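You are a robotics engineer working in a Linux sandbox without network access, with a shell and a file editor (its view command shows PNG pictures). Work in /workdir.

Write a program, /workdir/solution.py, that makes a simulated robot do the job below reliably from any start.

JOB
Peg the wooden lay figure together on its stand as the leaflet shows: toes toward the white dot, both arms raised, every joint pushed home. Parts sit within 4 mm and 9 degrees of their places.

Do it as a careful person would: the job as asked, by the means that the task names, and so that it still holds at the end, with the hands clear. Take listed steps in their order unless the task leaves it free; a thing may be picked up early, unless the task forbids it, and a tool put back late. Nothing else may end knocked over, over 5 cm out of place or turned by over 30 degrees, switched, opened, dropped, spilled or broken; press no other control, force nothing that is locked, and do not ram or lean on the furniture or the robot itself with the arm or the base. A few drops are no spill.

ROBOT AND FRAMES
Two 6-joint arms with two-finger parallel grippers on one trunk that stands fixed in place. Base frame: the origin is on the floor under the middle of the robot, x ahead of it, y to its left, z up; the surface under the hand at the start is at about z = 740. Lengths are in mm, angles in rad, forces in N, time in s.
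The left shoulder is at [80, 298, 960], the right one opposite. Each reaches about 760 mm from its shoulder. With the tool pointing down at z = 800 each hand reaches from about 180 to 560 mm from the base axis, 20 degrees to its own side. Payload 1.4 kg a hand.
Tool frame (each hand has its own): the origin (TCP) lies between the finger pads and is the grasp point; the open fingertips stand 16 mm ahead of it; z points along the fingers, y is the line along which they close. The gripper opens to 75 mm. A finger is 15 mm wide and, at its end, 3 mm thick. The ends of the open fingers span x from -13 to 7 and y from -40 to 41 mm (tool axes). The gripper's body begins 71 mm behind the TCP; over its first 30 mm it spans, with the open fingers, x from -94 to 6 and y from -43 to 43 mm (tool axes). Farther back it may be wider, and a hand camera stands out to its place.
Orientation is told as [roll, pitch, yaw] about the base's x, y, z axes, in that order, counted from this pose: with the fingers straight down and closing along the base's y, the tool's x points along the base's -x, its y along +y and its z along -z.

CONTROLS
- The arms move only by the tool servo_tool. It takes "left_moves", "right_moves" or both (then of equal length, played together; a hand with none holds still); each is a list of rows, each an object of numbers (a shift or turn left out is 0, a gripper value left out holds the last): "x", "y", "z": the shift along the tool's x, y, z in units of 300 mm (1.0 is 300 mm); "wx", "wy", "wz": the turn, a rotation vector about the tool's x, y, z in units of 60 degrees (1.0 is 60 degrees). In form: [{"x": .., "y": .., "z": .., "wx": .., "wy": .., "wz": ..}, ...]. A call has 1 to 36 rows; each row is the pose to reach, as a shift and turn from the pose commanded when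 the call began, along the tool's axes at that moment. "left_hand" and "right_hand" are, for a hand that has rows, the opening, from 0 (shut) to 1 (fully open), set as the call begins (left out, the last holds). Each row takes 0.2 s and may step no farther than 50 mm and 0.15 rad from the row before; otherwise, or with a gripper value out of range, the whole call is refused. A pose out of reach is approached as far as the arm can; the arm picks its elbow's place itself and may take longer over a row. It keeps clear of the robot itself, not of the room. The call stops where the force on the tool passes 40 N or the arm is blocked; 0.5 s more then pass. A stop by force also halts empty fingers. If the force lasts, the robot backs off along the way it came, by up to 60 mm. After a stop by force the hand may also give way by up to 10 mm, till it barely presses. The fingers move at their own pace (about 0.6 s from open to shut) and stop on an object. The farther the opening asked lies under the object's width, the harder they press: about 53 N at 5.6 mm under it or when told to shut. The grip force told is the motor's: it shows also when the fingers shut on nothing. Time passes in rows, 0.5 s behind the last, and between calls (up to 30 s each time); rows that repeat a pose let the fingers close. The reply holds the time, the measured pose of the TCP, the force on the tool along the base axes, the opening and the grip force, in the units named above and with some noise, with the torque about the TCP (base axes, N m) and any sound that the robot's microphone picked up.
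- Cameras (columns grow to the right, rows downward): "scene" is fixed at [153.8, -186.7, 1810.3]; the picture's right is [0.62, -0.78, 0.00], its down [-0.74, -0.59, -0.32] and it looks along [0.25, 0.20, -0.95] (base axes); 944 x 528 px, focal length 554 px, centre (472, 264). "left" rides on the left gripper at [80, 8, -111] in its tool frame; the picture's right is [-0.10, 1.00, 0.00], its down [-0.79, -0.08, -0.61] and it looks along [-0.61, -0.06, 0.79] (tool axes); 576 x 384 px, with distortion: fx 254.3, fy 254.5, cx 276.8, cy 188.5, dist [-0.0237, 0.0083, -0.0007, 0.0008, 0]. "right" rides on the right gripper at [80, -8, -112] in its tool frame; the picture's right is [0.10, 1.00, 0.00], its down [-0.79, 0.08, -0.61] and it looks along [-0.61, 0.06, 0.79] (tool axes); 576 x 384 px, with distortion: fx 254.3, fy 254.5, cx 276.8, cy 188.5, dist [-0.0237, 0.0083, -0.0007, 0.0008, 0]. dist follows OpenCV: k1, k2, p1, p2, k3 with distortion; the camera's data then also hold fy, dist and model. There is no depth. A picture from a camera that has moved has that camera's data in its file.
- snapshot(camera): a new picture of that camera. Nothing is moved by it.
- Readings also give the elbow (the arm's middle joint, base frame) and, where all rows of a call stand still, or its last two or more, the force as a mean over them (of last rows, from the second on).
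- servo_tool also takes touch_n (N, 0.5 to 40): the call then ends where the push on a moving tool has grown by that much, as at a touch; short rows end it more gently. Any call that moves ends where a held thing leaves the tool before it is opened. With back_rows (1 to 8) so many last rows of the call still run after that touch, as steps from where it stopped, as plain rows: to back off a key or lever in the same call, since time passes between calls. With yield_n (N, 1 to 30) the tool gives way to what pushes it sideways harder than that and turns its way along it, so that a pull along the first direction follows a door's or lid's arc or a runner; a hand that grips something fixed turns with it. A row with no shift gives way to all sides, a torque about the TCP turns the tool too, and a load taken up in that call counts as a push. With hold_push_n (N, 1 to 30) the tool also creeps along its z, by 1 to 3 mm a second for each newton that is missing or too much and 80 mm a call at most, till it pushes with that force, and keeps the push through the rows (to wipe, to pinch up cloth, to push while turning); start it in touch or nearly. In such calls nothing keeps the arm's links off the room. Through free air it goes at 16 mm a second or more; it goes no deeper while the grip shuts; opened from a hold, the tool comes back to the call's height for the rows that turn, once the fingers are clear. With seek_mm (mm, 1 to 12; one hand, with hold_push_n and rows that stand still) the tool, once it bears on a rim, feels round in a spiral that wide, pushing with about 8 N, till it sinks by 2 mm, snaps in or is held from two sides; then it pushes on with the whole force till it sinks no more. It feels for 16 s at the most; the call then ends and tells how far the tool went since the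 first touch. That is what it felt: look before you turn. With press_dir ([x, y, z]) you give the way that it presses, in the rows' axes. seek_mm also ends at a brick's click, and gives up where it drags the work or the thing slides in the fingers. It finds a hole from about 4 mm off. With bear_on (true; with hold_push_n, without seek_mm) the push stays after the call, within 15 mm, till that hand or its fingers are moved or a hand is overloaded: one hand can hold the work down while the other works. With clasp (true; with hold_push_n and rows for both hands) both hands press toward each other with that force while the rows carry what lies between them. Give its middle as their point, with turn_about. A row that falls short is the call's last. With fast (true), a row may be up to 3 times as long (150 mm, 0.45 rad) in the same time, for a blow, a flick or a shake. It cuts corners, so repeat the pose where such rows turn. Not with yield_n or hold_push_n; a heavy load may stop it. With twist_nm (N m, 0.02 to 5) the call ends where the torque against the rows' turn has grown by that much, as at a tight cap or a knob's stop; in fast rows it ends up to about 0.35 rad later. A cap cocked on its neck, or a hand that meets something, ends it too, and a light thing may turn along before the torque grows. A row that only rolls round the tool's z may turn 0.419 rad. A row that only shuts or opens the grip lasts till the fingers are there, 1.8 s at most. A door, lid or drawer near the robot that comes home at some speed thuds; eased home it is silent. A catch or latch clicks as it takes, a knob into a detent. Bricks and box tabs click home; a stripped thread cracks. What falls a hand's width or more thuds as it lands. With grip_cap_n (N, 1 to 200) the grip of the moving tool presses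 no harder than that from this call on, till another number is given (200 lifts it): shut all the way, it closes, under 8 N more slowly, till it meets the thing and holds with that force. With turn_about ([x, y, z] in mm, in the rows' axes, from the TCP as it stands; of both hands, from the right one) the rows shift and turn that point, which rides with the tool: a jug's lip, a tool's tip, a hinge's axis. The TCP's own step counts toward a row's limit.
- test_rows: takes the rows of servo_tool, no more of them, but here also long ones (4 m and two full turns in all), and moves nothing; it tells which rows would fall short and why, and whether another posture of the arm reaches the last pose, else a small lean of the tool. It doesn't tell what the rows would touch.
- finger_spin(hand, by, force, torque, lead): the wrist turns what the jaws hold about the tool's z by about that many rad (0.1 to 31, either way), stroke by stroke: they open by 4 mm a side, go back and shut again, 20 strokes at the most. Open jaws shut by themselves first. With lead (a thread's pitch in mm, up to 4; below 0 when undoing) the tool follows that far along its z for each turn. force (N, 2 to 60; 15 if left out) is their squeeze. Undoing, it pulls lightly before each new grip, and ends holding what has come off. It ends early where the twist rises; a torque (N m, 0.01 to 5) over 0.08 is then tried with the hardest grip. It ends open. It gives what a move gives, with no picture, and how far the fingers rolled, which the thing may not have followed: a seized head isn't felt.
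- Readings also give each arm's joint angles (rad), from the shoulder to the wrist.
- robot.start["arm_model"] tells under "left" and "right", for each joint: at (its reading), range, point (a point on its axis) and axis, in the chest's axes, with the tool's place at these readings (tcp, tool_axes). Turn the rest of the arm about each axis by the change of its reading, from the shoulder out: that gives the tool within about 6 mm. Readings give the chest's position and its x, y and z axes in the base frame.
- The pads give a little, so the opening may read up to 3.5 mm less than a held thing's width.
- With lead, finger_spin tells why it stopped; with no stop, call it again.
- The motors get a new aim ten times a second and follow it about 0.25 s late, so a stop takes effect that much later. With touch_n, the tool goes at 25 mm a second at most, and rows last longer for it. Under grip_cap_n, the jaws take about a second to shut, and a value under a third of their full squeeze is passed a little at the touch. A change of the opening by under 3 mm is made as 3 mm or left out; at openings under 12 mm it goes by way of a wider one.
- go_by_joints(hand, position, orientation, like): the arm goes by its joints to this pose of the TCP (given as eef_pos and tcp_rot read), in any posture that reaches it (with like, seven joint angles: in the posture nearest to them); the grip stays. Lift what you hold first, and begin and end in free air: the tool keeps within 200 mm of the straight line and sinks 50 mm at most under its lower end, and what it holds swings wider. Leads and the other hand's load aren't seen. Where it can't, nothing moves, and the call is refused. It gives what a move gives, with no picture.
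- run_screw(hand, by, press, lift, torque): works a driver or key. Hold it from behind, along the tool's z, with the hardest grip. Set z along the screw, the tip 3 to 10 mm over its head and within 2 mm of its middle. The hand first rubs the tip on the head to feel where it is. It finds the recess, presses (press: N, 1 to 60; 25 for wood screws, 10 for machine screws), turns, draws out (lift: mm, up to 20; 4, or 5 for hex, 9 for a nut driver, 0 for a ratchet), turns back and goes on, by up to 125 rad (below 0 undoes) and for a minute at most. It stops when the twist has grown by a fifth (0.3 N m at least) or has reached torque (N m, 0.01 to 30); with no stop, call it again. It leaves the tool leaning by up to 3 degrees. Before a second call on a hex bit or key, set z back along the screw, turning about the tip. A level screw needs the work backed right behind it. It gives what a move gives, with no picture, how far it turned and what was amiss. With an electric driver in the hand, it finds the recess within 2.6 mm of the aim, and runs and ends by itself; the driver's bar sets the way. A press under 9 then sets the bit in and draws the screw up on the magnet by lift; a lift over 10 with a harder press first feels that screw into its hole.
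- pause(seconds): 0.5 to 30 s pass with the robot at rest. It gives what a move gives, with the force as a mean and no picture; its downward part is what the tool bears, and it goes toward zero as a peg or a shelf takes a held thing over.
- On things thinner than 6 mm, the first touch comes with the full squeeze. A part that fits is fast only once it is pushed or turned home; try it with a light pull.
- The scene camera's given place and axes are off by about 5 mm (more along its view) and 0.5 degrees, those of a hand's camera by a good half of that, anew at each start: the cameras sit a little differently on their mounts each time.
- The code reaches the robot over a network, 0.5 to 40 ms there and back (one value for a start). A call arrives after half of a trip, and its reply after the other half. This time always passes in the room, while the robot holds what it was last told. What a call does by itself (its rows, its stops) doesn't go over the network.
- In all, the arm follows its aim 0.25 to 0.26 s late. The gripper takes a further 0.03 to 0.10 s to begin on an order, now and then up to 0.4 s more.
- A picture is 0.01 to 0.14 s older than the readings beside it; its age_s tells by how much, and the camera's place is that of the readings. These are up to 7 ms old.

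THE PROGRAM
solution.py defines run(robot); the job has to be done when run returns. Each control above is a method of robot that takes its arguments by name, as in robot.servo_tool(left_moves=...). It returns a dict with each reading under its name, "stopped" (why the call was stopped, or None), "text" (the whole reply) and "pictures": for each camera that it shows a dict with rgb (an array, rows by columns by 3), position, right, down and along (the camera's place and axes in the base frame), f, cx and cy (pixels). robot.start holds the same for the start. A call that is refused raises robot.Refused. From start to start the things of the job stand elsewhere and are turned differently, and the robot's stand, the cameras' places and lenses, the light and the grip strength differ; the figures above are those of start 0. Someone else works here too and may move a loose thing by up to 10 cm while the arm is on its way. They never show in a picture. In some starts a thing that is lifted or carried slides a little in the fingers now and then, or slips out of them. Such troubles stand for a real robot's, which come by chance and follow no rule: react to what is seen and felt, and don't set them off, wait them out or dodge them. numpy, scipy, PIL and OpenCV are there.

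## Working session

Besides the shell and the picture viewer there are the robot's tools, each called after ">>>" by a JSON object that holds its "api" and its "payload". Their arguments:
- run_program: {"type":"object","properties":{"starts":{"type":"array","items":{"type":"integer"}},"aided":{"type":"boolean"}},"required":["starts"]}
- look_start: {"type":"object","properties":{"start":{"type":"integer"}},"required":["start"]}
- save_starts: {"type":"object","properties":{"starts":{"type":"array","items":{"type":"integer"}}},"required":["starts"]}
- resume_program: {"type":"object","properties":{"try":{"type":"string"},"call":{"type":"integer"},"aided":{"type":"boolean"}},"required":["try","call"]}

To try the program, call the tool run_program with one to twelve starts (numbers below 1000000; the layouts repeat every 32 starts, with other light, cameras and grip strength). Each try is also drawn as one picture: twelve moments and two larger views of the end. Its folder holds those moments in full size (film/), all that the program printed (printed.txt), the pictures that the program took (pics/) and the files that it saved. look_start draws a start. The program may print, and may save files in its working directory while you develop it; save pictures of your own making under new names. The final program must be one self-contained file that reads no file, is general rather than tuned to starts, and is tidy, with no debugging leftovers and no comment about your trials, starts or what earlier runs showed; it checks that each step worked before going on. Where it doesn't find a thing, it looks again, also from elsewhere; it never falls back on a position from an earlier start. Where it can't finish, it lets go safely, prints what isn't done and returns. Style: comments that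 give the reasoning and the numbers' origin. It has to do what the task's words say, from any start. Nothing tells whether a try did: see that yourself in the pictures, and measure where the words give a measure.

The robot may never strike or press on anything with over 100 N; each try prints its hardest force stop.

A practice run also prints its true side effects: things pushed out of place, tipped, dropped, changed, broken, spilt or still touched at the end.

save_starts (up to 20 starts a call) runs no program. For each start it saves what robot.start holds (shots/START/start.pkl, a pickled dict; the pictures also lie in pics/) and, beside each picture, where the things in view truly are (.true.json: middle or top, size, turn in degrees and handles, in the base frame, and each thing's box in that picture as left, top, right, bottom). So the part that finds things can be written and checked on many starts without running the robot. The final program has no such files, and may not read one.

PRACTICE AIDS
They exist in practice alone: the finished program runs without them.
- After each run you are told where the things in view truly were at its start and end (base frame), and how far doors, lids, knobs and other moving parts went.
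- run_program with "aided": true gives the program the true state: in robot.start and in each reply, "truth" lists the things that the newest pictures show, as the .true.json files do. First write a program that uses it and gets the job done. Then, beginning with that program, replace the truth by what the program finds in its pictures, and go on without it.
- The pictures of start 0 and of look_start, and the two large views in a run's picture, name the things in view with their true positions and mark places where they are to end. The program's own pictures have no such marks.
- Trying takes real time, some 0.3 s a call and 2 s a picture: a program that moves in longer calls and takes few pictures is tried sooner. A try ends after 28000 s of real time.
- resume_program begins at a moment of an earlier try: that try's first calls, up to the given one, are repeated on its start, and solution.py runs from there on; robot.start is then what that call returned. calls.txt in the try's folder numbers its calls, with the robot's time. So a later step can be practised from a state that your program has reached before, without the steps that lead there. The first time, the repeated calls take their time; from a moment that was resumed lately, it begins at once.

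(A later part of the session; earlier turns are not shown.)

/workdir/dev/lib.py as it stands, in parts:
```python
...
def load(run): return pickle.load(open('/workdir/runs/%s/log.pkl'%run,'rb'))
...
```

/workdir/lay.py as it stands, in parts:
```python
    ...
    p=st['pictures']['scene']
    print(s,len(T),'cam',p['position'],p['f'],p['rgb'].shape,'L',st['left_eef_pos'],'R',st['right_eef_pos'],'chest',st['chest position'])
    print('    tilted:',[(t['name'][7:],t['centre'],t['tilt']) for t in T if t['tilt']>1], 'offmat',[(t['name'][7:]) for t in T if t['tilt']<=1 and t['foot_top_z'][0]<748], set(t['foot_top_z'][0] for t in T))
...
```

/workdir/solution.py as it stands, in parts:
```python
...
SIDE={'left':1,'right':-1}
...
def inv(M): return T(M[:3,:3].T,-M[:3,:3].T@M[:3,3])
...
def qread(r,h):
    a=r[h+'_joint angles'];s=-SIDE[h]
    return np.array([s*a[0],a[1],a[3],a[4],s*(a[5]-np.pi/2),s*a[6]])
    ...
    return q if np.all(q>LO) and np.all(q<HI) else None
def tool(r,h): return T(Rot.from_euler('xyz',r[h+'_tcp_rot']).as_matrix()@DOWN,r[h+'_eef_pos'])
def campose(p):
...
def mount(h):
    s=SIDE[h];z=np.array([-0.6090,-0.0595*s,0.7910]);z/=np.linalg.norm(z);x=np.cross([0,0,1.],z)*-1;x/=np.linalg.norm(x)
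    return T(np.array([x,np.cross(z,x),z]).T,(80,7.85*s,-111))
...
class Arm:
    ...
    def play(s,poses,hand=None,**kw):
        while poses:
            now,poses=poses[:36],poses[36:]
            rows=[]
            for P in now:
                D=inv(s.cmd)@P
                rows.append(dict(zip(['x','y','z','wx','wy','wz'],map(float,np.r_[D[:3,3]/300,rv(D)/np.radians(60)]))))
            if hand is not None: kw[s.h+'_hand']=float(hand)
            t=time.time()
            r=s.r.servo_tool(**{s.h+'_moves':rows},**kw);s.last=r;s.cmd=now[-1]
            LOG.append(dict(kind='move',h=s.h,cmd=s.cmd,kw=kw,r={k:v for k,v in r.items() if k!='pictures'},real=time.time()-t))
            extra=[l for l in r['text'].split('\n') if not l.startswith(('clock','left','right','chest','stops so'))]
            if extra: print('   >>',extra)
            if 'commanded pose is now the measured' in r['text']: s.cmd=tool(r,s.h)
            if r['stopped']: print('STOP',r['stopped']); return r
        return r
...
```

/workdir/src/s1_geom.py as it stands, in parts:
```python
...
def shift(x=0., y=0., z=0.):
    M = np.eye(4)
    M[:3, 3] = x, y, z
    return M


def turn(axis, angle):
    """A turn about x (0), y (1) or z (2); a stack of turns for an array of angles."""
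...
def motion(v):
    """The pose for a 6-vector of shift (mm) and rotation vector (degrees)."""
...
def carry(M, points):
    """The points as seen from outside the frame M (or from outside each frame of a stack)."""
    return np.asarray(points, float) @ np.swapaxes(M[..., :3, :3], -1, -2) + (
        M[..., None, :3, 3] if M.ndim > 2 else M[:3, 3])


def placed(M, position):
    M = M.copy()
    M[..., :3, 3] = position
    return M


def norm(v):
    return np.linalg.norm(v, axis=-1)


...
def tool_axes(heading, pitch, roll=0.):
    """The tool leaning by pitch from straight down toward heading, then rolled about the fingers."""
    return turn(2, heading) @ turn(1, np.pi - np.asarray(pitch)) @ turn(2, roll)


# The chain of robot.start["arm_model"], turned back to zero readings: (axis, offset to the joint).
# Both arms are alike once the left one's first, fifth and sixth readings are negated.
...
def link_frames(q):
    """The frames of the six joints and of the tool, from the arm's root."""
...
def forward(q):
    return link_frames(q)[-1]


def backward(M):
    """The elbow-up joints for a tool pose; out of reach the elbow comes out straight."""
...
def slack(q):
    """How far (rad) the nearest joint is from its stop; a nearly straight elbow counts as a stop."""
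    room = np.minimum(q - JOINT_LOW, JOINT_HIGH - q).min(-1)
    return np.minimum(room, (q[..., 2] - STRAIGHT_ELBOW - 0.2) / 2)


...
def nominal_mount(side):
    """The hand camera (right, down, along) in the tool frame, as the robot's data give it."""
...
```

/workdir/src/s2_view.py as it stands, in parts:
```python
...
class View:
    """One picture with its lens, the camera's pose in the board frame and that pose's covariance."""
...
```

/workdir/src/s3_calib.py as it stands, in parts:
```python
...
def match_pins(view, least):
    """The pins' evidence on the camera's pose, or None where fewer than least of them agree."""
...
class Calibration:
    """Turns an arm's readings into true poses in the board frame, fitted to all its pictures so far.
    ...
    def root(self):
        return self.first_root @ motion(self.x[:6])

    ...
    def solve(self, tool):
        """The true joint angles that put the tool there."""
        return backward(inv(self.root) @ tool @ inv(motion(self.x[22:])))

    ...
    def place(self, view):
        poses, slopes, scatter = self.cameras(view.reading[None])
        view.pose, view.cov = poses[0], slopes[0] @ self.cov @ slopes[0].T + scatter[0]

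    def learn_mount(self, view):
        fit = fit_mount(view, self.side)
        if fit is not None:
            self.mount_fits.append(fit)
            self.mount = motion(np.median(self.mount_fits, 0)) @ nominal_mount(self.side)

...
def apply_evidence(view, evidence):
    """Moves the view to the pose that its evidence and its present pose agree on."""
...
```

```bash
cd /workdir/src; cat > s6_hand.py <<'E'
# ---------------------------------------------------------------------------------------------
# The arms: their bulk, and moving them despite soft, sticky joints
# ---------------------------------------------------------------------------------------------

def ball_row(a, b, radius, count):
    return np.c_[np.linspace(a, b, count), np.full(count, radius)]


def box_distance(points, low, high):
    outside = np.maximum(low - points, points - high)
    return norm(np.maximum(outside, 0)) + np.minimum(outside.max(-1), 0)


# A finger is a wedge. By its z in the tool frame: how far it reaches toward -x, and its thickness.
WEDGE_Z = (-50, -42, -31, -22, -11, 0, 10, 16)
WEDGE_X = (-94, -66, -52, -44, -34, -24, -15, -8)
WEDGE_THICK = (23.5, 21, 16, 12.5, 8.2, 5.7, 3.8, 3)
# Balls (x, y, z, radius) that cover the links, by joint frame, as seen with the other hand's camera.
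LINK_BALLS = {1: ball_row((0, 0, 60), (0, 0, 264), 46, 5),
              2: ball_row((-50, 0, 40), (-60, 0, 245), 42, 6),
              3: np.array([(0, 0, 35, 42), (-48, 0, 68, 44), (-78, 0, 68, 44)]),
              6: np.r_[ball_row((-45, 0, -100), (-45, 0, -185), 32, 4), [(-85, 0, -93, 20)],
                       ball_row((-5, 0, -120), (65, 0, -120), 12, 5)]}
CAMERA_BALL = np.array([84, 8, -119, 17])
# The plate that both arms stand on, in the base frame, with 10 mm to spare.
TRUNK_LOW, TRUNK_HIGH = np.array([-200, -445, 790]), np.array([178, 445, 880])


def jaw_distance(p, opening):
    """The distance of points, in the tool frame, from the fingers and the gripper's front."""
    x, z, out = p[..., 0], p[..., 2], abs(p[..., 1]) - opening / 2
    beyond = np.stack([np.maximum(x - 6.5, 0.75 * (np.interp(z, WEDGE_Z, WEDGE_X) - x)),
                       np.maximum(-out, 0.94 * (out - np.interp(z, WEDGE_Z, WEDGE_THICK))),
                       np.maximum(z - 16.5, -60 - z)], -1)
    finger = norm(np.maximum(beyond, 0)) + np.minimum(beyond.max(-1), 0)
    wide = max(45, opening / 2 + 24)
    return np.minimum(finger, box_distance(p, np.array([-96, -wide, -86]), np.array([7, wide, -49])))


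def jaw_points(opening):
    """Points along the edges of the fingers and the gripper's front."""
    half, wide = opening / 2, max(45, opening / 2 + 24)
    points = [(x, s * (half + y), z) for z, back, thick in zip(WEDGE_Z, WEDGE_X, WEDGE_THICK)
              for x in (6.5, back) for y in (0, thick) for s in (1, -1) if y or z > -20]
    return np.array(points + list(itertools.product((-96, -45, 7), (-wide, 0, wide), (-49, -86))), float)


def subdivide(path, step, swing):
    """The joint path with points between, at most step mm and swing rad apart at the tool."""
    path = np.asarray(path)
    out = [path[:1]]
    for a, b in zip(path[:-1], path[1:]):
        tools = forward(np.linspace(a, b, 9))
        moves = gap(tools[:-1], tools[1:])
        size = max(8 * norm(moves[:, :3]).max() / step, 8 * norm(moves[:, 3:]).max() * DEG / swing,
                   abs(b - a).max() / (1.3 * swing))
        out.append(np.linspace(a, b, int(np.ceil(max(size, 1))) + 1)[1:])
    return np.concatenate(out)


class Hand:
    """One arm. It is moved by true joint angles, which become rows for the robot's own kinematics."""

    def __init__(self, robot, name):
        self.robot, self.name, self.side = robot, name, SIDE[name]
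        self.cal = Calibration(self.side)
        first_joint = robot.start['arm_model'][name]['point'][0]
        self.base = shift(*np.round(robot.start['chest position']) + [first_joint[0], first_joint[1], 0])
        self.command = self.told_pose(robot.start)
        self.reading = np.r_[backward(inv(self.base) @ self.command), np.zeros(6)]
        # How far each joint stops short of its command, going down and going up; learnt while moving.
        self.friction = np.tile(np.array([.2, .25, .25, .6, .55, .6]) * DEG, (2, 1))
        self.opening = 75.
        self.note(robot.start)

    def told_pose(self, reply):
        M = shift(*reply[self.name + '_eef_pos'])
        M[:3, :3] = Rotation.from_euler('xyz', reply[self.name + '_tcp_rot']).as_matrix() @ np.diag([-1, 1, -1])
        return M

    def leaned(self, reading, q):
        """The reading after the motors have gone to q: they cross their play before the links follow."""
        return np.r_[q, np.clip(reading[6:] + (q - reading[:6]) / self.cal.play, -1, 1)]

    def note(self, reply):
        a, s = reply[self.name + '_joint angles'], -self.side
        q = np.array([s * a[0], a[1], a[3], a[4], s * (a[5] - np.pi / 2), s * a[6]])
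        by_pose = backward(inv(self.base) @ self.told_pose(reply))
        self.reading = self.leaned(self.reading, (q + by_pose) / 2 if abs(q - by_pose).max() < 0.005 else q)
        self.width = reply[self.name + '_grip_width']
        self.squeeze = reply[self.name + '_finger_force']
        self.force = np.array(reply[self.name + '_force'], float)

    @property
    def joints(self):
        return self.cal.joints(self.reading)

    @property
    def pose(self):
        return self.cal.tool(self.joints)

    @property
    def from_base(self):
        return self.cal.root @ inv(self.base)

    def look(self, picture=None):
        """A new picture, placed by the calibration. Its camera data are the finest reading there is."""
        view = View(picture or self.robot.snapshot(camera=self.name)['pictures'][self.name])
        self.reading = self.leaned(self.reading, backward(inv(self.base) @ view.told @ inv(nominal_mount(self.side))))
        view.hand, view.reading, view.opening = self, self.reading, self.width
        self.cal.place(view)
        return view

    def balls(self, joints):
        frames = link_frames(joints)
        balls = [(frames[k], b) for k, b in LINK_BALLS.items()] + [(frames[6], CAMERA_BALL[None] * [1, self.side, 1, 1])]
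        return (np.concatenate([carry(self.cal.root @ F, b[:, :3]) for F, b in balls], -2),
                np.concatenate([b[:, 3] for _, b in balls]))

    def bulk(self, joints=None):
        """The whole arm as balls, for the other arm to keep away from."""
        joints = self.joints if joints is None else joints
        centres, radii = self.balls(joints)
        jaws = carry(self.cal.tool(joints), jaw_points(self.width))
        return np.r_[np.c_[centres, radii], np.c_[jaws, np.full(len(jaws), 8.)]]

    def send(self, commands, opening=None, **options):
        """Plays motor angles, one set to a row; returns the last reply."""
        if opening is not None:
            self.opening = opening
            options[self.name + '_hand'] = float(np.clip(opening / 75, 0, 1))
        poses = self.base @ forward(np.asarray(commands))
        for first in range(0, len(poses), 36):
            batch = poses[first:first + 36]
            rows = [dict(zip(('x', 'y', 'z', 'wx', 'wy', 'wz'), map(float, v)))
                    for v in gap(self.command, batch) / [300, 300, 300, 60, 60, 60]]
            reply = self.robot.servo_tool(**{self.name + '_moves': rows}, **options)
            self.command = self.told_pose(reply) if 'pose is now the measured' in reply['text'] else batch[-1]
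            if reply['stopped']:
                break
        return reply

    def plan_motors(self, path):
        """For each step of a path: the command that overcomes friction and play, and the reading to come."""
        reading, joints, commands = self.reading, self.joints, []
        for goal, bend in zip(path, self.cal.bend(path)):
            way = np.clip((goal - joints) / (0.04 * DEG), -1, 1)
            lean = reading[6:] + abs(way) * (np.sign(way) - reading[6:])
            reading, joints = np.r_[goal - bend + self.cal.play * lean, lean], goal
            commands.append(reading[:6] + way * np.where(way > 0, self.friction[1], self.friction[0]))
        return np.array(commands), reading, way

    def follow(self, path, opening=None, step=38., swing=0.11, rest=0, learn=True, **options):
        """Goes through true joint angles. Returns why it was stopped, or None."""
        path = subdivide(np.r_[self.joints[None], np.atleast_2d(path)], step, swing)[1:]
        commands, expected, way = self.plan_motors(path)
        commands = subdivide(np.r_[backward(inv(self.base) @ self.command)[None], commands], 48, 0.145)[1:]
        reply = self.send(np.r_[commands, np.repeat(commands[-1:], rest, 0)], opening, **options)
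        if not reply['stopped']:
            self.reading = expected
        self.note(reply)
        short = (expected[:6] - self.reading[:6]) * way
        if learn and not reply['stopped'] and abs(short).max() < DEG:
            self.friction += 0.25 * short * np.array([way < -0.9, way > 0.9])
        return reply['stopped']

    def line(self, start, goal, spacing=10.):
        """The joint path along the straight line between two tool poses."""
        way = gap(start, goal)
        count = int(np.ceil(max(norm(way[:3]) / spacing, norm(way[3:]) / 5, 1)))
        return self.cal.solve(start @ motion(way * np.linspace(0, 1, count + 1)[1:, None]))

    def set_opening(self, opening, **options):
        """Moves the fingers alone: a row that stands still lasts until they are there."""
        reply = self.send(backward(inv(self.base) @ self.command)[None], opening, **options)
        self.note(reply)
        return reply['stopped']


class Space:
    """What one arm has to keep clear of: balls, the table, the mat, the leaflet and the trunk."""

    def __init__(self, hand, balls, leaflet):
        self.hand, self.balls = hand, balls
        self.boxes = [(np.eye(4), np.array([-900, -900, -100]), np.array([900, 900, TABLE_Z])),
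                      (np.eye(4), np.r_[MAT_LOW, -100], np.r_[MAT_HIGH, 0]),
                      (inv(hand.from_base), TRUNK_LOW, TRUNK_HIGH),
                      (inv(leaflet), LEAFLET_LOW, LEAFLET_HIGH)]

    def clearance(self, joints, opening, load=None):
        """The least distance (mm) for each posture. The load is balls in the tool frame.

        The calibration is poorer away from the fingers, so the links count as 4 mm nearer."""
        hand = self.hand
        least = np.empty(len(joints))
        for first in range(0, len(joints), 400):
            some = joints[first:first + 400]
            tools = hand.cal.tool(some)
            centres, radii = hand.balls(some)
            radii = radii + 4
            # The upper arm's five balls stand on the trunk.
            points, sizes = np.concatenate([centres[:, 5:], carry(tools, jaw_points(opening))], 1), radii[5:]
            sizes = np.r_[sizes, np.zeros(points.shape[1] - len(sizes))]
            if load is not None:
                held = carry(tools, load[:, :3])
                centres, radii = np.concatenate([centres, held], 1), np.r_[radii, load[:, 3]]
                points, sizes = np.concatenate([points, held], 1), np.r_[sizes, load[:, 3]]
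            found = [(box_distance(carry(M, points), low, high) - sizes).min(1) for M, low, high in self.boxes]
            near = cKDTree(points.reshape(-1, 3)[::2]).query(self.balls[:, :3])[0] - self.balls[:, 3]
            balls = self.balls[(near < 110) | (self.balls[:, 2] > 150)]
            if len(balls):
                found.append((jaw_distance(carry(inv(tools), balls[:, :3]), opening) - balls[:, 3]).min(1))
                square = (centres ** 2).sum(-1)[..., None] + (balls[:, :3] ** 2).sum(-1) - 2 * centres @ balls[:, :3].T
                found.append((np.sqrt(np.maximum(square, 0)) - radii[:, None] - balls[:, 3]).min((1, 2)))
            least[first:first + 400] = np.min(found, 0)
        return least

    def free(self, path, opening, load, margin):
        """Whether a joint path keeps the margin; near its ends it may be as tight as they are."""
        path = subdivide(path, 9, 0.05)
        room = self.clearance(path, opening, load)
        steps = np.arange(len(path))
        allowed = np.minimum(margin, np.minimum(room[0] - 0.5 + 1.5 * steps, room[-1] - 0.5 + 1.5 * steps[::-1]))
        return (room >= allowed).all()

    def route(self, start, goal, opening, load=None, margin=14.):
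        """A joint path between two postures: straight if that is free, else the shortest detour found."""
        if self.free([start, goal], opening, load, margin):
            return np.array([start, goal])
        cal, random = self.hand.cal, np.random.default_rng(0)
        ends = cal.tool(np.array([start, goal]))

        def retreats(joints, tool):
            """Postures near an end: higher up, drawn back along the fingers, and so on."""
            moves = np.r_[[UP * d for d in (40, 90, 150)], [-tool[:3, 2] * d for d in (50, 110)],
                          random.normal(0, 55, (14, 3)) + 35 * UP - 50 * tool[:3, 2]]
            options = cal.solve(placed(np.tile(tool, (len(moves), 1, 1)), tool[:3, 3] + moves))
            options = options[slack(options) > 0.03]
            return [joints] + [q for q in options[self.clearance(options, opening, load) > margin][:9]
                               if self.free([joints, q], opening, load, margin)]

        folded = [None] + [np.array([q1, -0.2, 1.9, 0.9, 0, (start[5] + goal[5]) / 2])
                           for q1 in ((start[0] + goal[0]) / 2, start[0], goal[0], 0.3 * self.hand.side)]
        paths = [np.array([q for q in (start, a, via, b, goal) if q is not None])
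                 for a, via, b in itertools.product(retreats(start, ends[0]), folded, retreats(goal, ends[1]))]
        paths.sort(key=lambda path: norm(np.diff(path, axis=0) * [2, 2, 1.5, 1, 1, .7]).sum())
        for path in paths[:250]:
            path = path[np.r_[True, abs(np.diff(path, axis=0)).max(1) > 0]]
            if self.clearance((path[1:] + path[:-1]) / 2, opening, load).min() > 0 and self.free(path, opening, load, margin):
                return path
        return None


E
cat > s4_tmp.py <<'E'
LEAFLET_LOW,LEAFLET_HIGH=np.array([-12,-230,-10]),np.array([150,230,320])
LEAFLET=shift(118,-260,TABLE_Z)@turn(1,30*DEG)
STAND_BALLS=np.r_[ball_row((0,0,15),(0,0,186),2.5,70),[(r*np.cos(a),r*np.sin(a),5,14) for r,n in ((0,1),(20,6),(38,12),(56,20)) for a in np.arange(n)*2*np.pi/n]]
E
cd ../dev; cat > rec.py <<'E'
import pickle,time
LOG=[]
class Rec:
    """records every call"""
    def __init__(s,robot):
        s._r=robot;s.start=robot.start;s.Refused=robot.Refused;s.n=0;s.tag='';LOG.append(dict(kind='start',r=robot.start))
    def __getattr__(s,name):
        def call(**kw):
            t=time.time();r=getattr(s._r,name)(**kw);s.n+=1;s.last=r
            LOG.append(dict(kind=name,kw=kw,r=r,n=s.n,real=time.time()-t,tag=s.tag));return r
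        return call
def save(): pickle.dump(LOG,open('log.pkl','wb'))
OUT=open('out.txt','w')
def say(*a): print(*a,file=OUT,flush=True)
np.set_printoptions(precision=2,suppress=True,linewidth=170)
def extra(r): return [l for l in r['text'].split('\n') if not l.startswith(('clock','left_','right_','chest','stops so','left joints','right joints'))]
E
cat > xbase.py <<'E'
def learn(view,least=4):
    c=view.hand.cal
    if view.opening>74 and len(c.mount_fits)<5: c.learn_mount(view);c.place(view)
    ev=match_pins(view,least)
    if ev: c.learn(view.reading,ev);c.place(view);apply_evidence(view,ev)
    view.ev=ev
    return ev
def sight(hand,target,dist,az,el,alpha=.33):
    R=tool_axes(az,52.3*DEG-el+alpha);d=np.array([np.cos(az)*np.cos(el),np.sin(az)*np.cos(el),-np.sin(el)])
    return placed(R,np.array(target)-dist*d-R[:3,:3]@hand.cal.mount[:3,3])
class X:
    def __init__(s,robot):
        s.robot=robot;s.H={h:Hand(robot,h) for h in SIDE};s.extra=np.zeros((0,4));s.views=[]
    def other(s,h): return s.H['left' if h.name=='right' else 'right']
    def space(s,h,balls=None): return Space(h,np.r_[STAND_BALLS,s.extra if balls is None else balls,s.other(h).bulk()+[0,0,0,15]],LEAFLET)
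    def go(s,h,M,load=None,**kw):
        q=h.cal.solve(M) if M.ndim==2 else M;p=s.space(h).route(h.joints,q,max(h.width,kw.get('opening') or 0),load)
        if p is None: say('no route');return False
        st=h.follow(p[1:],rest=1,**kw)
        if st: say('STOP',st)
        return not st
    def look(s,h,least=4):
        v=h.look();learn(v,least);s.views.append(v);v.tag=s.robot.tag;return v
    def park(s,h): s.go(h,h.cal.solve(h.from_base@placed(tool_axes(.2*h.side,.2),(270,380*h.side,1000))))
    def survey(s):
        for h in s.H.values():
            learn(h.look(s.robot.start['pictures'][h.name]),6)
            for p,az,pitch in (((330,230,1010),-.1,.2),((380,150,1020),-.3,.3),((300,330,1000),.1,.2),((270,130,1000),-.4,0)):
                if len(h.cal.evidence)>=2: break
                h.follow(backward(inv(h.base)@placed(tool_axes(az*h.side,pitch),np.array(p)*[1,h.side,1])),rest=1);s.look(h,6)
            s.park(h)
        s.extra=np.array([(x,y,0,90) for x in range(-260,260,80) for y in range(-440,441,80)],float)
        for h in s.H.values():
            for t,dist,daz,el in SURVEY:
                t=np.array(t)*[1,h.side,1];d=t-h.cal.root[:3,3];best=None
                for k in (1,.7,.4,0):
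                  for de in (0,8,-8,16,-16):
                    M=sight(h,t,dist,np.arctan2(d[1],d[0])+daz*h.side*k,(el+de)*DEG);q=h.cal.solve(M)
                    if best is None and slack(q)>.06 and s.space(h).clearance(q[None],75)[0]>15: best=q
                if best is None: say('skip',h.name,t);continue
                if s.go(h,best): v=s.look(h);say(h.name,t,v.ev is not None,np.round(gap(h.cal.tool(best),h.pose),1))
            s.park(h)
        for v in s.views:
            v.hand.cal.place(v)
            if v.ev: apply_evidence(v,v.ev)
        s.extra=np.zeros((0,4))
    def truth_pose(s,t):
        off=np.mean([h.from_base[:3,3] for h in s.H.values()],0);off[2]=-751
        return np.array(t['centre'])+off
    def truth_balls(s,truth,skip=None):
        out=[]
        for t in truth:
            if t is skip: continue
            c=s.truth_pose(t);r=max(t['size'][:2])/2+3;out+=[(c[0],c[1],z,r) for z in np.linspace(c[2]-t['size'][2]/2,c[2]+t['size'][2]/2-r*.6,4)]
        return np.array(out)
SURVEY=[((-130,300,0),300,0,80),((-130,260,0),300,.8,58),((30,300,0),310,.5,60),((130,280,0),310,-.3,55),((100,120,0),310,.5,50),((-30,100,0),300,-.5,62),((-140,80,0),300,-.3,82),((-100,170,0),290,-.8,48),((0,220,0),330,0,36)]
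E
cat > e3.py <<'E'
def run(robot):
    robot=Rec(robot);x=X(robot)
    try:
        robot.tag='survey';x.survey()
        robot.tag='scene';truth=robot.snapshot(camera='scene')['truth']
        for v in x.views: v.tag='survey'
        truth=list({(t['name'],tuple(t['centre'])):t for e in LOG for t in e['r'].get('truth',[]) if e['kind']!='start'}.values());say(len(truth))
        x.extra=x.truth_balls(truth);done=set()
        for h in x.H.values():
          for t in truth:
            c=x.truth_pose(t)
            if c[1]*h.side<0: continue
            d=c-h.cal.root[:3,3];az0=np.arctan2(d[1],d[0]);robot.tag=t['name']
            for da in (-.8,0,.8):
                found=False
                for el in (15,22,30,38,46,55,65) if da else (65,55,45):
                  for dist,alpha in ((110,.36),(130,.42),(150,.45)):
                    M=sight(h,c,dist,az0+da,el*DEG,alpha);q=h.cal.solve(M)
                    if not found and slack(q)>.06 and x.space(h).clearance(q[None],75)[0]>12:
                        found=True
                        if x.go(h,q): v=x.look(h);say(t['name'],da,el,dist,v.ev is not None)
          robot.tag='stand'
          for da,el in ((-.6,25),(0,50),(.5,15),(0,30)):
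              d=-h.cal.root[:3,3];M=sight(h,(0,0,20),190,np.arctan2(d[1],d[0])+da*h.side,el*DEG,.35);q=h.cal.solve(M)
              if slack(q)>.06 and x.space(h).clearance(q[None],75)[0]>12 and x.go(h,q): x.look(h)
          x.park(h)
        for h in x.H.values(): say(h.name,h.cal.x,h.friction/DEG)
    finally:
        for v in x.views:
            v.hand.cal.place(v)
            if v.ev: apply_evidence(v,v.ev)
        pickle.dump(dict(views=[dict({k:a for k,a in v.__dict__.items() if k not in('hand','cache')},name=v.hand.name,tool=v.pose@inv(v.hand.cal.mount)) for v in x.views],truth=truth,cal={n:h.cal.__dict__ for n,h in x.H.items()},scene=[e['r']['pictures']['scene'] for e in LOG if e.get('tag')=='scene']),open('views.pkl','wb'))
E
cat > mk.sh <<'E'
#!/bin/bash
cd /workdir; (echo "import os;os.environ['OMP_NUM_THREADS']='1';os.environ['OPENBLAS_NUM_THREADS']='1'"; cat src/s*.py; for f in "$@"; do cat dev/$f.py; done) > solution.py; python3 -m py_compile solution.py
E
chmod +x mk.sh; ./mk.sh rec xbase e3
```

```text
(no output)
```

>>> {"api": "run_program", "payload": {"starts": [0,3], "aided": true}}

```text
start 0: the program crashed; ended at 0 s after 0 calls; force stops 0; side effects: none; picture: runs/005_start0/film.png
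truly, at the start (base frame, mm): figure foot middle [470.0, 405.0, 767.0], turned -90.0 degrees; figure foot middle [410.0, 1.0, 767.0], turned 33.0 degrees; figure shin middle [635.0, 268.0, 777.0], turned 5.0 degrees; figure shin middle [350.0, 65.0, 788.0], turned -87.0 degrees; figure thigh middle [551.0, 342.0, 790.0], turned -38.0 degrees; figure thigh middle [331.0, -84.0, 790.0], turned 55.0 degrees; figure pelvis middle [301.0, 221.0, 775.0], turned 165.0 degrees; figure waist ball middle [500.0, -91.0, 768.0], turned -3.0 degrees; figure torso middle [339.0, 443.0, 786.0], turned -79.0 degrees; figure neck middle [575.0, 279.0, 765.0], turned -2.0 degrees; figure head middle [504.0, -266.0, 773.0], turned 149.0 degrees; figure arm middle [376.0, 272.0, 766.0], turned -177.0 degrees; figure arm middle [390.0, -234.0, 766.0], turned -118.0 degrees; figure forearm middle [396.0, 351.0, 779.0], turned -102.0 degrees; figure forearm middle [506.0, -161.0, 779.0], turned -2.0 degrees; figure hand middle [568.0, 407.0, 769.0], turned 62.0 degrees
truly, at the end (base frame, mm): figure foot middle [470.0, 405.0, 767.0], turned -90.0 degrees; figure foot middle [410.0, 1.0, 767.0], turned 33.0 degrees; figure shin middle [635.0, 268.0, 777.0], turned 5.0 degrees; figure shin middle [350.0, 65.0, 788.0], turned -87.0 degrees; figure thigh middle [551.0, 342.0, 790.0], turned -38.0 degrees; figure thigh middle [331.0, -84.0, 790.0], turned 55.0 degrees; figure pelvis middle [301.0, 221.0, 775.0], turned 165.0 degrees; figure waist ball middle [500.0, -91.0, 768.0], turned -3.0 degrees; figure torso middle [339.0, 443.0, 786.0], turned -79.0 degrees; figure neck middle [575.0, 279.0, 765.0], turned -2.0 degrees; figure head middle [504.0, -266.0, 773.0], turned 149.0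 degrees; figure arm middle [376.0, 272.0, 766.0], turned -177.0 degrees; figure arm middle [390.0, -234.0, 766.0], turned -118.0 degrees; figure forearm middle [396.0, 351.0, 779.0], turned -102.0 degrees; figure forearm middle [506.0, -161.0, 779.0], turned -2.0 degrees; figure hand middle [568.0, 407.0, 769.0], turned 62.0 degrees
Traceback (most recent call last):
  File "solution.py", line 509, in <module>
    STAND_BALLS=np.r_[ball_row((0,0,15),(0,0,186),2.5,70),[(r*np.cos(a),r*np.sin(a),5,14) for r,n in ((0,1),(20,6),(38,12),(56,20)) for a in np.arange(n)*2*np.pi/n]]
                      ^^^^^^^^
NameError: name 'ball_row' is not defined

start 3: the program crashed; ended at 0 s after 0 calls; force stops 0; side effects: none; picture: runs/005_start3/film.png
truly, at the start (base frame, mm): figure foot middle [458.0, 325.0, 767.0], turned -96.0 degrees; figure foot middle [528.0, -257.0, 767.0], turned -52.0 degrees; figure shin middle [540.0, 418.0, 788.0], turned 160.0 degrees; figure shin middle [525.0, -112.0, 788.0], turned 35.0 degrees; figure thigh middle [597.0, 451.0, 790.0], turned -55.0 degrees; figure thigh middle [435.0, 98.0, 790.0], turned 26.0 degrees; figure pelvis middle [340.0, -114.0, 775.0], turned 158.0 degrees; figure waist ball middle [452.0, -55.0, 768.0], turned -151.0 degrees; figure torso middle [605.0, 324.0, 786.0], turned 165.0 degrees; figure neck middle [597.0, 257.0, 765.0], turned -114.0 degrees; figure head middle [520.0, -20.0, 773.0], turned -176.0 degrees; figure arm middle [696.0, 208.0, 755.0], turned 61.0 degrees; figure arm middle [429.0, -3.0, 766.0], turned -9.0 degrees; figure forearm middle [547.0, 190.0, 779.0], turned 149.0 degrees; figure forearm middle [583.0, -263.0, 779.0], turned 148.0 degrees; figure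 hand middle [395.0, 423.0, 769.0], turned -119.0 degrees
truly, at the end (base frame, mm): figure foot middle [458.0, 325.0, 767.0], turned -96.0 degrees; figure foot middle [528.0, -257.0, 767.0], turned -52.0 degrees; figure shin middle [540.0, 418.0, 788.0], turned 160.0 degrees; figure shin middle [525.0, -112.0, 788.0], turned 35.0 degrees; figure thigh middle [597.0, 451.0, 790.0], turned -55.0 degrees; figure thigh middle [435.0, 98.0, 790.0], turned 26.0 degrees; figure pelvis middle [340.0, -114.0, 775.0], turned 158.0 degrees; figure waist ball middle [452.0, -55.0, 768.0], turned -151.0 degrees; figure torso middle [605.0, 324.0, 786.0], turned 165.0 degrees; figure neck middle [597.0, 257.0, 765.0], turned -114.0 degrees; figure head middle [520.0, -20.0, 773.0], turned -176.0 degrees; figure arm middle [696.0, 208.0, 755.0], turned 61.0 degrees; figure arm middle [429.0, -3.0, 766.0], turned -9.0 degrees; figure forearm middle [547.0, 190.0, 779.0], turned 149.0 degrees; figure forearm middle [583.0, -263.0, 779.0], turned 148.0 degrees; figure hand middle [395.0, 423.0, 769.0], turned -119.0 degrees
Traceback (most recent call last):
  File "solution.py", line 509, in <module>
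    STAND_BALLS=np.r_[ball_row((0,0,15),(0,0,186),2.5,70),[(r*np.cos(a),r*np.sin(a),5,14) for r,n in ((0,1),(20,6),(38,12),(56,20)) for a in np.arange(n)*2*np.pi/n]]
                      ^^^^^^^^
NameError: name 'ball_row' is not defined
```

```bash
cd /workdir; ls -la . src dev runs; wc -l src/* dev/*.py
```

```text
.:
total 92
drwxr-xr-x 10 agent agent  4096 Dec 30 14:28 .
drwxr-xr-x 22 root  root   4096 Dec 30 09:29 ..
drwxr-xr-x  2 agent agent  4096 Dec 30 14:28 __pycache__
drwxr-xr-x  2 agent agent  4096 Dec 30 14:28 dev
-rw-r--r--  1 agent agent  1022 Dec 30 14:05 lay.py
drwxr-xr-x  2 agent agent  4096 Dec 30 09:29 pics
drwxr-xr-x 10 agent agent  4096 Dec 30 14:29 runs
drwxr-xr-x 18 agent agent  4096 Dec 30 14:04 shots
-rw-r--r--  1 agent agent 42393 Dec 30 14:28 solution.py
drwxr-xr-x  2 agent agent  4096 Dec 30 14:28 src
drwxr-xr-x  3 agent agent  4096 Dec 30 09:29 start0
drwxr-xr-x  2 agent agent  4096 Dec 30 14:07 v

dev:
total 85160
drwxr-xr-x  2 agent agent     4096 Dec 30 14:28 .
drwxr-xr-x 10 agent agent     4096 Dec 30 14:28 ..
-rw-r--r--  1 agent agent 87106455 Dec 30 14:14 D.pkl
-rw-r--r--  1 agent agent      536 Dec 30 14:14 P.npy
-rw-r--r--  1 agent agent      877 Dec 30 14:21 a2.py
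-rw-r--r--  1 agent agent      747 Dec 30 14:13 b1.py
-rw-r--r--  1 agent agent     2970 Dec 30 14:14 cal0.py
-rw-r--r--  1 agent agent     2961 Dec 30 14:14 cal1.py
-rw-r--r--  1 agent agent      255 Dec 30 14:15 cal2.py
-rw-r--r--  1 agent agent     1346 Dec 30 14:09 e1.py
-rw-r--r--  1 agent agent     1938 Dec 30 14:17 e2.py
-rw-r--r--  1 agent agent     1938 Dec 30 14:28 e3.py
-rw-r--r--  1 agent agent     3297 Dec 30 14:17 exp_base.py
-rw-r--r--  1 agent agent      695 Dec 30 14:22 f0.py
-rw-r--r--  1 agent agent     2698 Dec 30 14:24 fing.py
-rw-r--r--  1 agent agent     2229 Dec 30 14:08 kin.py
-rw-r--r--  1 agent agent      823 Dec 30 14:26 lib.py
-rwxr-xr-x  1 agent agent      220 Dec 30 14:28 mk.sh
-rw-r--r--  1 agent agent      782 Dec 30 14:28 rec.py
-rw-r--r--  1 agent agent     1172 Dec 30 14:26 t3.py
-rw-r--r--  1 agent agent      994 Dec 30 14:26 t4.py
-rw-r--r--  1 agent agent      976 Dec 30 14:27 t5.py
-rw-r--r--  1 agent agent     1924 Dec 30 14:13 vis0.py
-rw-r--r--  1 agent agent     3302 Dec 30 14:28 xbase.py

runs:
total 40
drwxr-xr-x 10 agent agent 4096 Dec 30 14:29 .
drwxr-xr-x 10 agent agent 4096 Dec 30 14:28 ..
drwxr-xr-x  4 agent agent 4096 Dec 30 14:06 002_start0
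drwxr-xr-x  4 agent agent 4096 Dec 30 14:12 003_start0
drwxr-xr-x  4 agent agent 4096 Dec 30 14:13 003_start32
drwxr-xr-x  4 agent agent 4096 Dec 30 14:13 003_start64
drwxr-xr-x  4 agent agent 4096 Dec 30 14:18 004_start0
drwxr-xr-x  4 agent agent 4096 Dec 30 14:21 004_start64
drwxr-xr-x  4 agent agent 4096 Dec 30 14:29 005_start0
drwxr-xr-x  4 agent agent 4096 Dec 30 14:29 005_start3

src:
total 56
drwxr-xr-x  2 agent agent  4096 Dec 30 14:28 .
drwxr-xr-x 10 agent agent  4096 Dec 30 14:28 ..
-rw-r--r--  1 agent agent   662 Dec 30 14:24 s0_head.py
-rw-r--r--  1 agent agent  5762 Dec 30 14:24 s1_geom.py
-rw-r--r--  1 agent agent  3574 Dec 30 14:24 s2_view.py
-rw-r--r--  1 agent agent 12209 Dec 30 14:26 s3_calib.py
-rw-r--r--  1 agent agent   283 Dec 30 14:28 s4_tmp.py
-rw-r--r--  1 agent agent 13798 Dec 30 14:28 s6_hand.py
   22 src/s0_head.py
  159 src/s1_geom.py
   84 src/s2_view.py
  240 src/s3_calib.py
    3 src/s4_tmp.py
  253 src/s6_hand.py
   15 dev/a2.py
   15 dev/b1.py
   56 dev/cal0.py
   51 dev/cal1.py
    6 dev/cal2.py
   28 dev/e1.py
   32 dev/e2.py
   32 dev/e3.py
   62 dev/exp_base.py
   12 dev/f0.py
   41 dev/fing.py
   42 dev/kin.py
   11 dev/lib.py
   16 dev/rec.py
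   21 dev/t3.py
   15 dev/t4.py
   17 dev/t5.py
   31 dev/vis0.py
   56 dev/xbase.py
 1320 total
```

```bash
cd /workdir; cat src/s0_head.py src/s1_geom.py src/s2_view.py
```

```text
"""Pegs the wooden lay figure together on its stand.

Lengths are in mm and angles in rad unless a name or comment says otherwise. All places are kept in
the board frame: its origin lies on the mat under the stand's rod, z is up, and the white dot lies
toward -x. The board carries 17 small pins, which serve as the calibration target for both arms.
"""
import itertools

import cv2
import numpy as np
from scipy.spatial import ConvexHull, cKDTree
from scipy.spatial.transform import Rotation

cv2.setNumThreads(1)
DEG = np.pi / 180
UP = np.array([0., 0., 1.])


class Trouble(Exception):
    """A step did not work; the message says what was seen or felt."""


# ---------------------------------------------------------------------------------------------
# Poses (4 x 4, also in stacks) and the arm's nominal kinematics
# ---------------------------------------------------------------------------------------------

def shift(x=0., y=0., z=0.):
    M = np.eye(4)
    M[:3, 3] = x, y, z
    return M


def turn(axis, angle):
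    """A turn about x (0), y (1) or z (2); a stack of turns for an array of angles."""
    angle = np.asarray(angle, float)
    M = np.zeros(angle.shape + (4, 4))
    i, j = (axis + 1) % 3, (axis + 2) % 3
    M[..., 3, 3] = M[..., axis, axis] = 1
    M[..., i, i] = M[..., j, j] = np.cos(angle)
    M[..., j, i] = np.sin(angle)
    M[..., i, j] = -M[..., j, i]
    return M


def inv(M):
    N = np.zeros_like(M)
    N[..., :3, :3] = np.swapaxes(M[..., :3, :3], -1, -2)
    N[..., :3, 3] = -(N[..., :3, :3] @ M[..., :3, 3:])[..., 0]
    N[..., 3, 3] = 1
    return N


def motion(v):
    """The pose for a 6-vector of shift (mm) and rotation vector (degrees)."""
    v = np.asarray(v, float)
    M = np.zeros(v.shape[:-1] + (4, 4))
    M[..., :3, :3] = Rotation.from_rotvec(v[..., 3:] * DEG).as_matrix()
    M[..., :3, 3] = v[..., :3]
    M[..., 3, 3] = 1
    return M


def gap(A, B):
    """The 6-vector that leads from A to B in A's axes: B = A @ motion(gap(A, B))."""
    D = inv(A) @ B
    return np.concatenate([D[..., :3, 3], Rotation.from_matrix(D[..., :3, :3]).as_rotvec() / DEG], -1)


def carry(M, points):
    """The points as seen from outside the frame M (or from outside each frame of a stack)."""
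    return np.asarray(points, float) @ np.swapaxes(M[..., :3, :3], -1, -2) + (
        M[..., None, :3, 3] if M.ndim > 2 else M[:3, 3])


def placed(M, position):
    M = M.copy()
    M[..., :3, 3] = position
    return M


def norm(v):
    return np.linalg.norm(v, axis=-1)


def unit(v):
    return v / np.maximum(norm(v), 1e-9)[..., None]


def wrap(angle, period=2 * np.pi):
    return (angle + period / 2) % period - period / 2


def grid(*axes):
    return np.stack(np.meshgrid(*axes, indexing='ij'), -1).reshape(-1, len(axes))


def skew(v):
    return np.cross(np.eye(3), v[..., None, :])


def tool_axes(heading, pitch, roll=0.):
    """The tool leaning by pitch from straight down toward heading, then rolled about the fingers."""
    return turn(2, heading) @ turn(1, np.pi - np.asarray(pitch)) @ turn(2, roll)


# The chain of robot.start["arm_model"], turned back to zero readings: (axis, offset to the joint).
# Both arms are alike once the left one's first, fifth and sixth readings are negated.
CHAIN = ((2, (0, 0, 0)), (1, (20, 0, 0)), (1, (0, 0, 264)), (1, (-60, 0, 245)), (0, (0, 0, 74)), (2, (0, 0, 0)))
WRIST_TO_TCP = np.array([44, 0, 166.3])
JOINT_LOW = np.array([-2.5, -1.536, 0.035, -1.536, -1.536, -2.059])
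JOINT_HIGH = np.array([2.5, 2.059, 3.054, 1.536, 1.536, 2.059])
STRAIGHT_ELBOW = np.arctan2(60, 245)
SIDE = {'left': 1, 'right': -1}


def link_frames(q):
    """The frames of the six joints and of the tool, from the arm's root."""
    frames, M = [], np.eye(4)
    for j, (axis, offset) in enumerate(CHAIN):
        M = M @ shift(*offset) @ turn(axis, q[..., j])
        frames.append(M)
    return frames + [M @ shift(*WRIST_TO_TCP)]


def forward(q):
    return link_frames(q)[-1]


def backward(M):
    """The elbow-up joints for a tool pose; out of reach the elbow comes out straight."""
    wrist = M[..., :3, 3] - M[..., :3, :3] @ WRIST_TO_TCP
    q1 = np.arctan2(wrist[..., 1], wrist[..., 0])
    R = turn(2, -q1) @ M
    q5 = -np.arcsin(np.clip(R[..., 1, 2], -1, 1))
    pitch = np.arctan2(R[..., 0, 2], R[..., 2, 2]) % (2 * np.pi)
    R = turn(0, -q5) @ turn(1, -pitch) @ R
    out = np.hypot(wrist[..., 0], wrist[..., 1]) - 20 - 74 * np.sin(pitch)
    up = wrist[..., 2] - 74 * np.cos(pitch)
    upper, fore = 264, np.hypot(60, 245)
    bend = np.arccos(np.clip((out ** 2 + up ** 2 - upper ** 2 - fore ** 2) / (2 * upper * fore), -1, 1))
    q2 = np.arctan2(out, up) - np.arctan2(fore * np.sin(bend), upper + fore * np.cos(bend))
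    q3 = bend + STRAIGHT_ELBOW
    return np.stack([q1, q2, q3, pitch - q2 - q3, q5, np.arctan2(R[..., 1, 0], R[..., 0, 0])], -1)


def slack(q):
    """How far (rad) the nearest joint is from its stop; a nearly straight elbow counts as a stop."""
    room = np.minimum(q - JOINT_LOW, JOINT_HIGH - q).min(-1)
    return np.minimum(room, (q[..., 2] - STRAIGHT_ELBOW - 0.2) / 2)


def jacobian(q, point=None):
    """Shift (mm) of a point of the tool and turn (rad) per rad of each joint, in the root's axes."""
    frames = link_frames(q)
    point = frames[-1][..., :3, 3] if point is None else point
    axes = [F[..., :3, axis] for F, (axis, _) in zip(frames, CHAIN)]
    return np.stack([np.concatenate([np.cross(a, point - F[..., :3, 3]), a], -1)
                     for a, F in zip(axes, frames)], -1)


def weight_torque(q):
    """Roughly what each joint carries (N m); the calibration finds how far that bends it."""
    frames = link_frames(q)
    torque = np.zeros(q.shape)
    for last, centre, kg in ((1, (0, 0, 130), 1.2), (2, (-50, 0, 120), 1.), (4, (0, 0, 0), .7), (5, (0, 0, 90), .7)):
        point = (frames[last] @ np.r_[centre, 1.])[..., :3]
        for j in range(1, last + 1):
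            lever = np.cross(point - frames[j][..., :3, 3], -UP)
            torque[..., j] += 0.00981 * kg * (lever * frames[j][..., :3, CHAIN[j][0]]).sum(-1)
    return torque


def nominal_mount(side):
    """The hand camera (right, down, along) in the tool frame, as the robot's data give it."""
    along = unit(np.array([-0.609, -0.0595 * side, 0.791]))
    right = unit(np.cross(along, UP))
    M = shift(80, 7.85 * side, -111)
    M[:3, :3] = np.c_[right, np.cross(along, right), along]
    return M


# ---------------------------------------------------------------------------------------------
# Pictures
# ---------------------------------------------------------------------------------------------

def sample(image, uv):
    """The image between its pixels, at an array (n, m, 2) of places."""
    uv = uv.astype(np.float32)
    return cv2.remap(image, uv[..., 0], uv[..., 1], cv2.INTER_LINEAR, borderMode=cv2.BORDER_REPLICATE)


class View:
    """One picture with its lens, the camera's pose in the board frame and that pose's covariance."""

    def __init__(self, picture):
        self.rgb = np.asarray(picture['rgb'])
        self.size = np.array(self.rgb.shape[1::-1])
        self.focal = np.array([picture['f'], picture.get('fy', picture['f'])], float)
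        self.centre = np.array([picture['cx'], picture['cy']], float)
        self.dist = np.array(picture.get('dist', np.zeros(5)), float)
        left, _, right = np.linalg.svd(np.c_[picture['right'], picture['down'], picture['along']])
        self.told = shift(*picture['position'])
        self.told[:3, :3] = left @ right
        self.pose, self.cov = self.told, np.eye(6)
        self.hand = self.reading = None
        self.cache = {}

    def local(self, points, pose=None):
        pose = self.pose if pose is None else pose
        return (np.asarray(points, float) - pose[:3, 3]) @ pose[:3, :3]

    def pixels(self, local):
        flat = local[..., :2] / np.maximum(local[..., 2:], 1.)
        x, y = flat[..., 0], flat[..., 1]
        k1, k2, p1, p2, _ = self.dist
        r2 = np.minimum(x * x + y * y, 3.)
        gain = 1 + k1 * r2 + k2 * r2 * r2
        bent = np.stack([x * gain + 2 * p1 * x * y + p2 * (r2 + 2 * x * x),
                         y * gain + 2 * p2 * x * y + p1 * (r2 + 2 * y * y)], -1)
        return bent * self.focal + self.centre

    def project(self, points, pose=None):
        return self.pixels(self.local(points, pose))

    def inside(self, uv, border=0):
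        return ((uv >= border) & (uv <= self.size - 1 - border)).all(-1)

    def rays(self, uv):
        K = np.array([[self.focal[0], 0, self.centre[0]], [0, self.focal[1], self.centre[1]], [0, 0, 1]])
        flat = cv2.undistortPoints(np.asarray(uv, float).reshape(-1, 1, 2), K, self.dist).reshape(-1, 2)
        return np.c_[flat, np.ones(len(flat))] @ self.pose[:3, :3].T

    def on_level(self, uv, z):
        """Where the pixels' rays meet the height z; very far away where they don't."""
        rays, eye = self.rays(uv), self.pose[:3, 3]
        return eye + rays * ((z - eye[2]) / np.minimum(rays[:, 2], -1e-3))[:, None]

    def flow(self, local):
        """Pixels (n, 2, 3) by which points move per mm along the camera's axes."""
        J = np.zeros((len(local), 2, 3))
        J[:, 0, 0], J[:, 1, 1] = self.focal
        J[:, :, 2] = -self.focal * local[:, :2] / local[:, 2:]
        return J / local[:, 2, None, None]

    def own_flow(self, local):
        """Pixels (n, 2, 6) by which points move per mm and degree of the camera's own motion."""
        J = self.flow(local)
        return np.concatenate([-J, J @ skew(local) * DEG], -1)

    @property
    def smooth(self):
        if 'smooth' not in self.cache:
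            self.cache['smooth'] = cv2.GaussianBlur(self.rgb.astype(np.float32), (0, 0), 0.7)
        return self.cache['smooth']

    @property
    def warmth(self):
        """Red over blue: about 0.2 on wood, 0 on grey and white, -0.1 on the mat."""
        return warmth(self.smooth)


def warmth(rgb):
    return (rgb[..., 0] - rgb[..., 2]) / (rgb.sum(-1) + 15)
```

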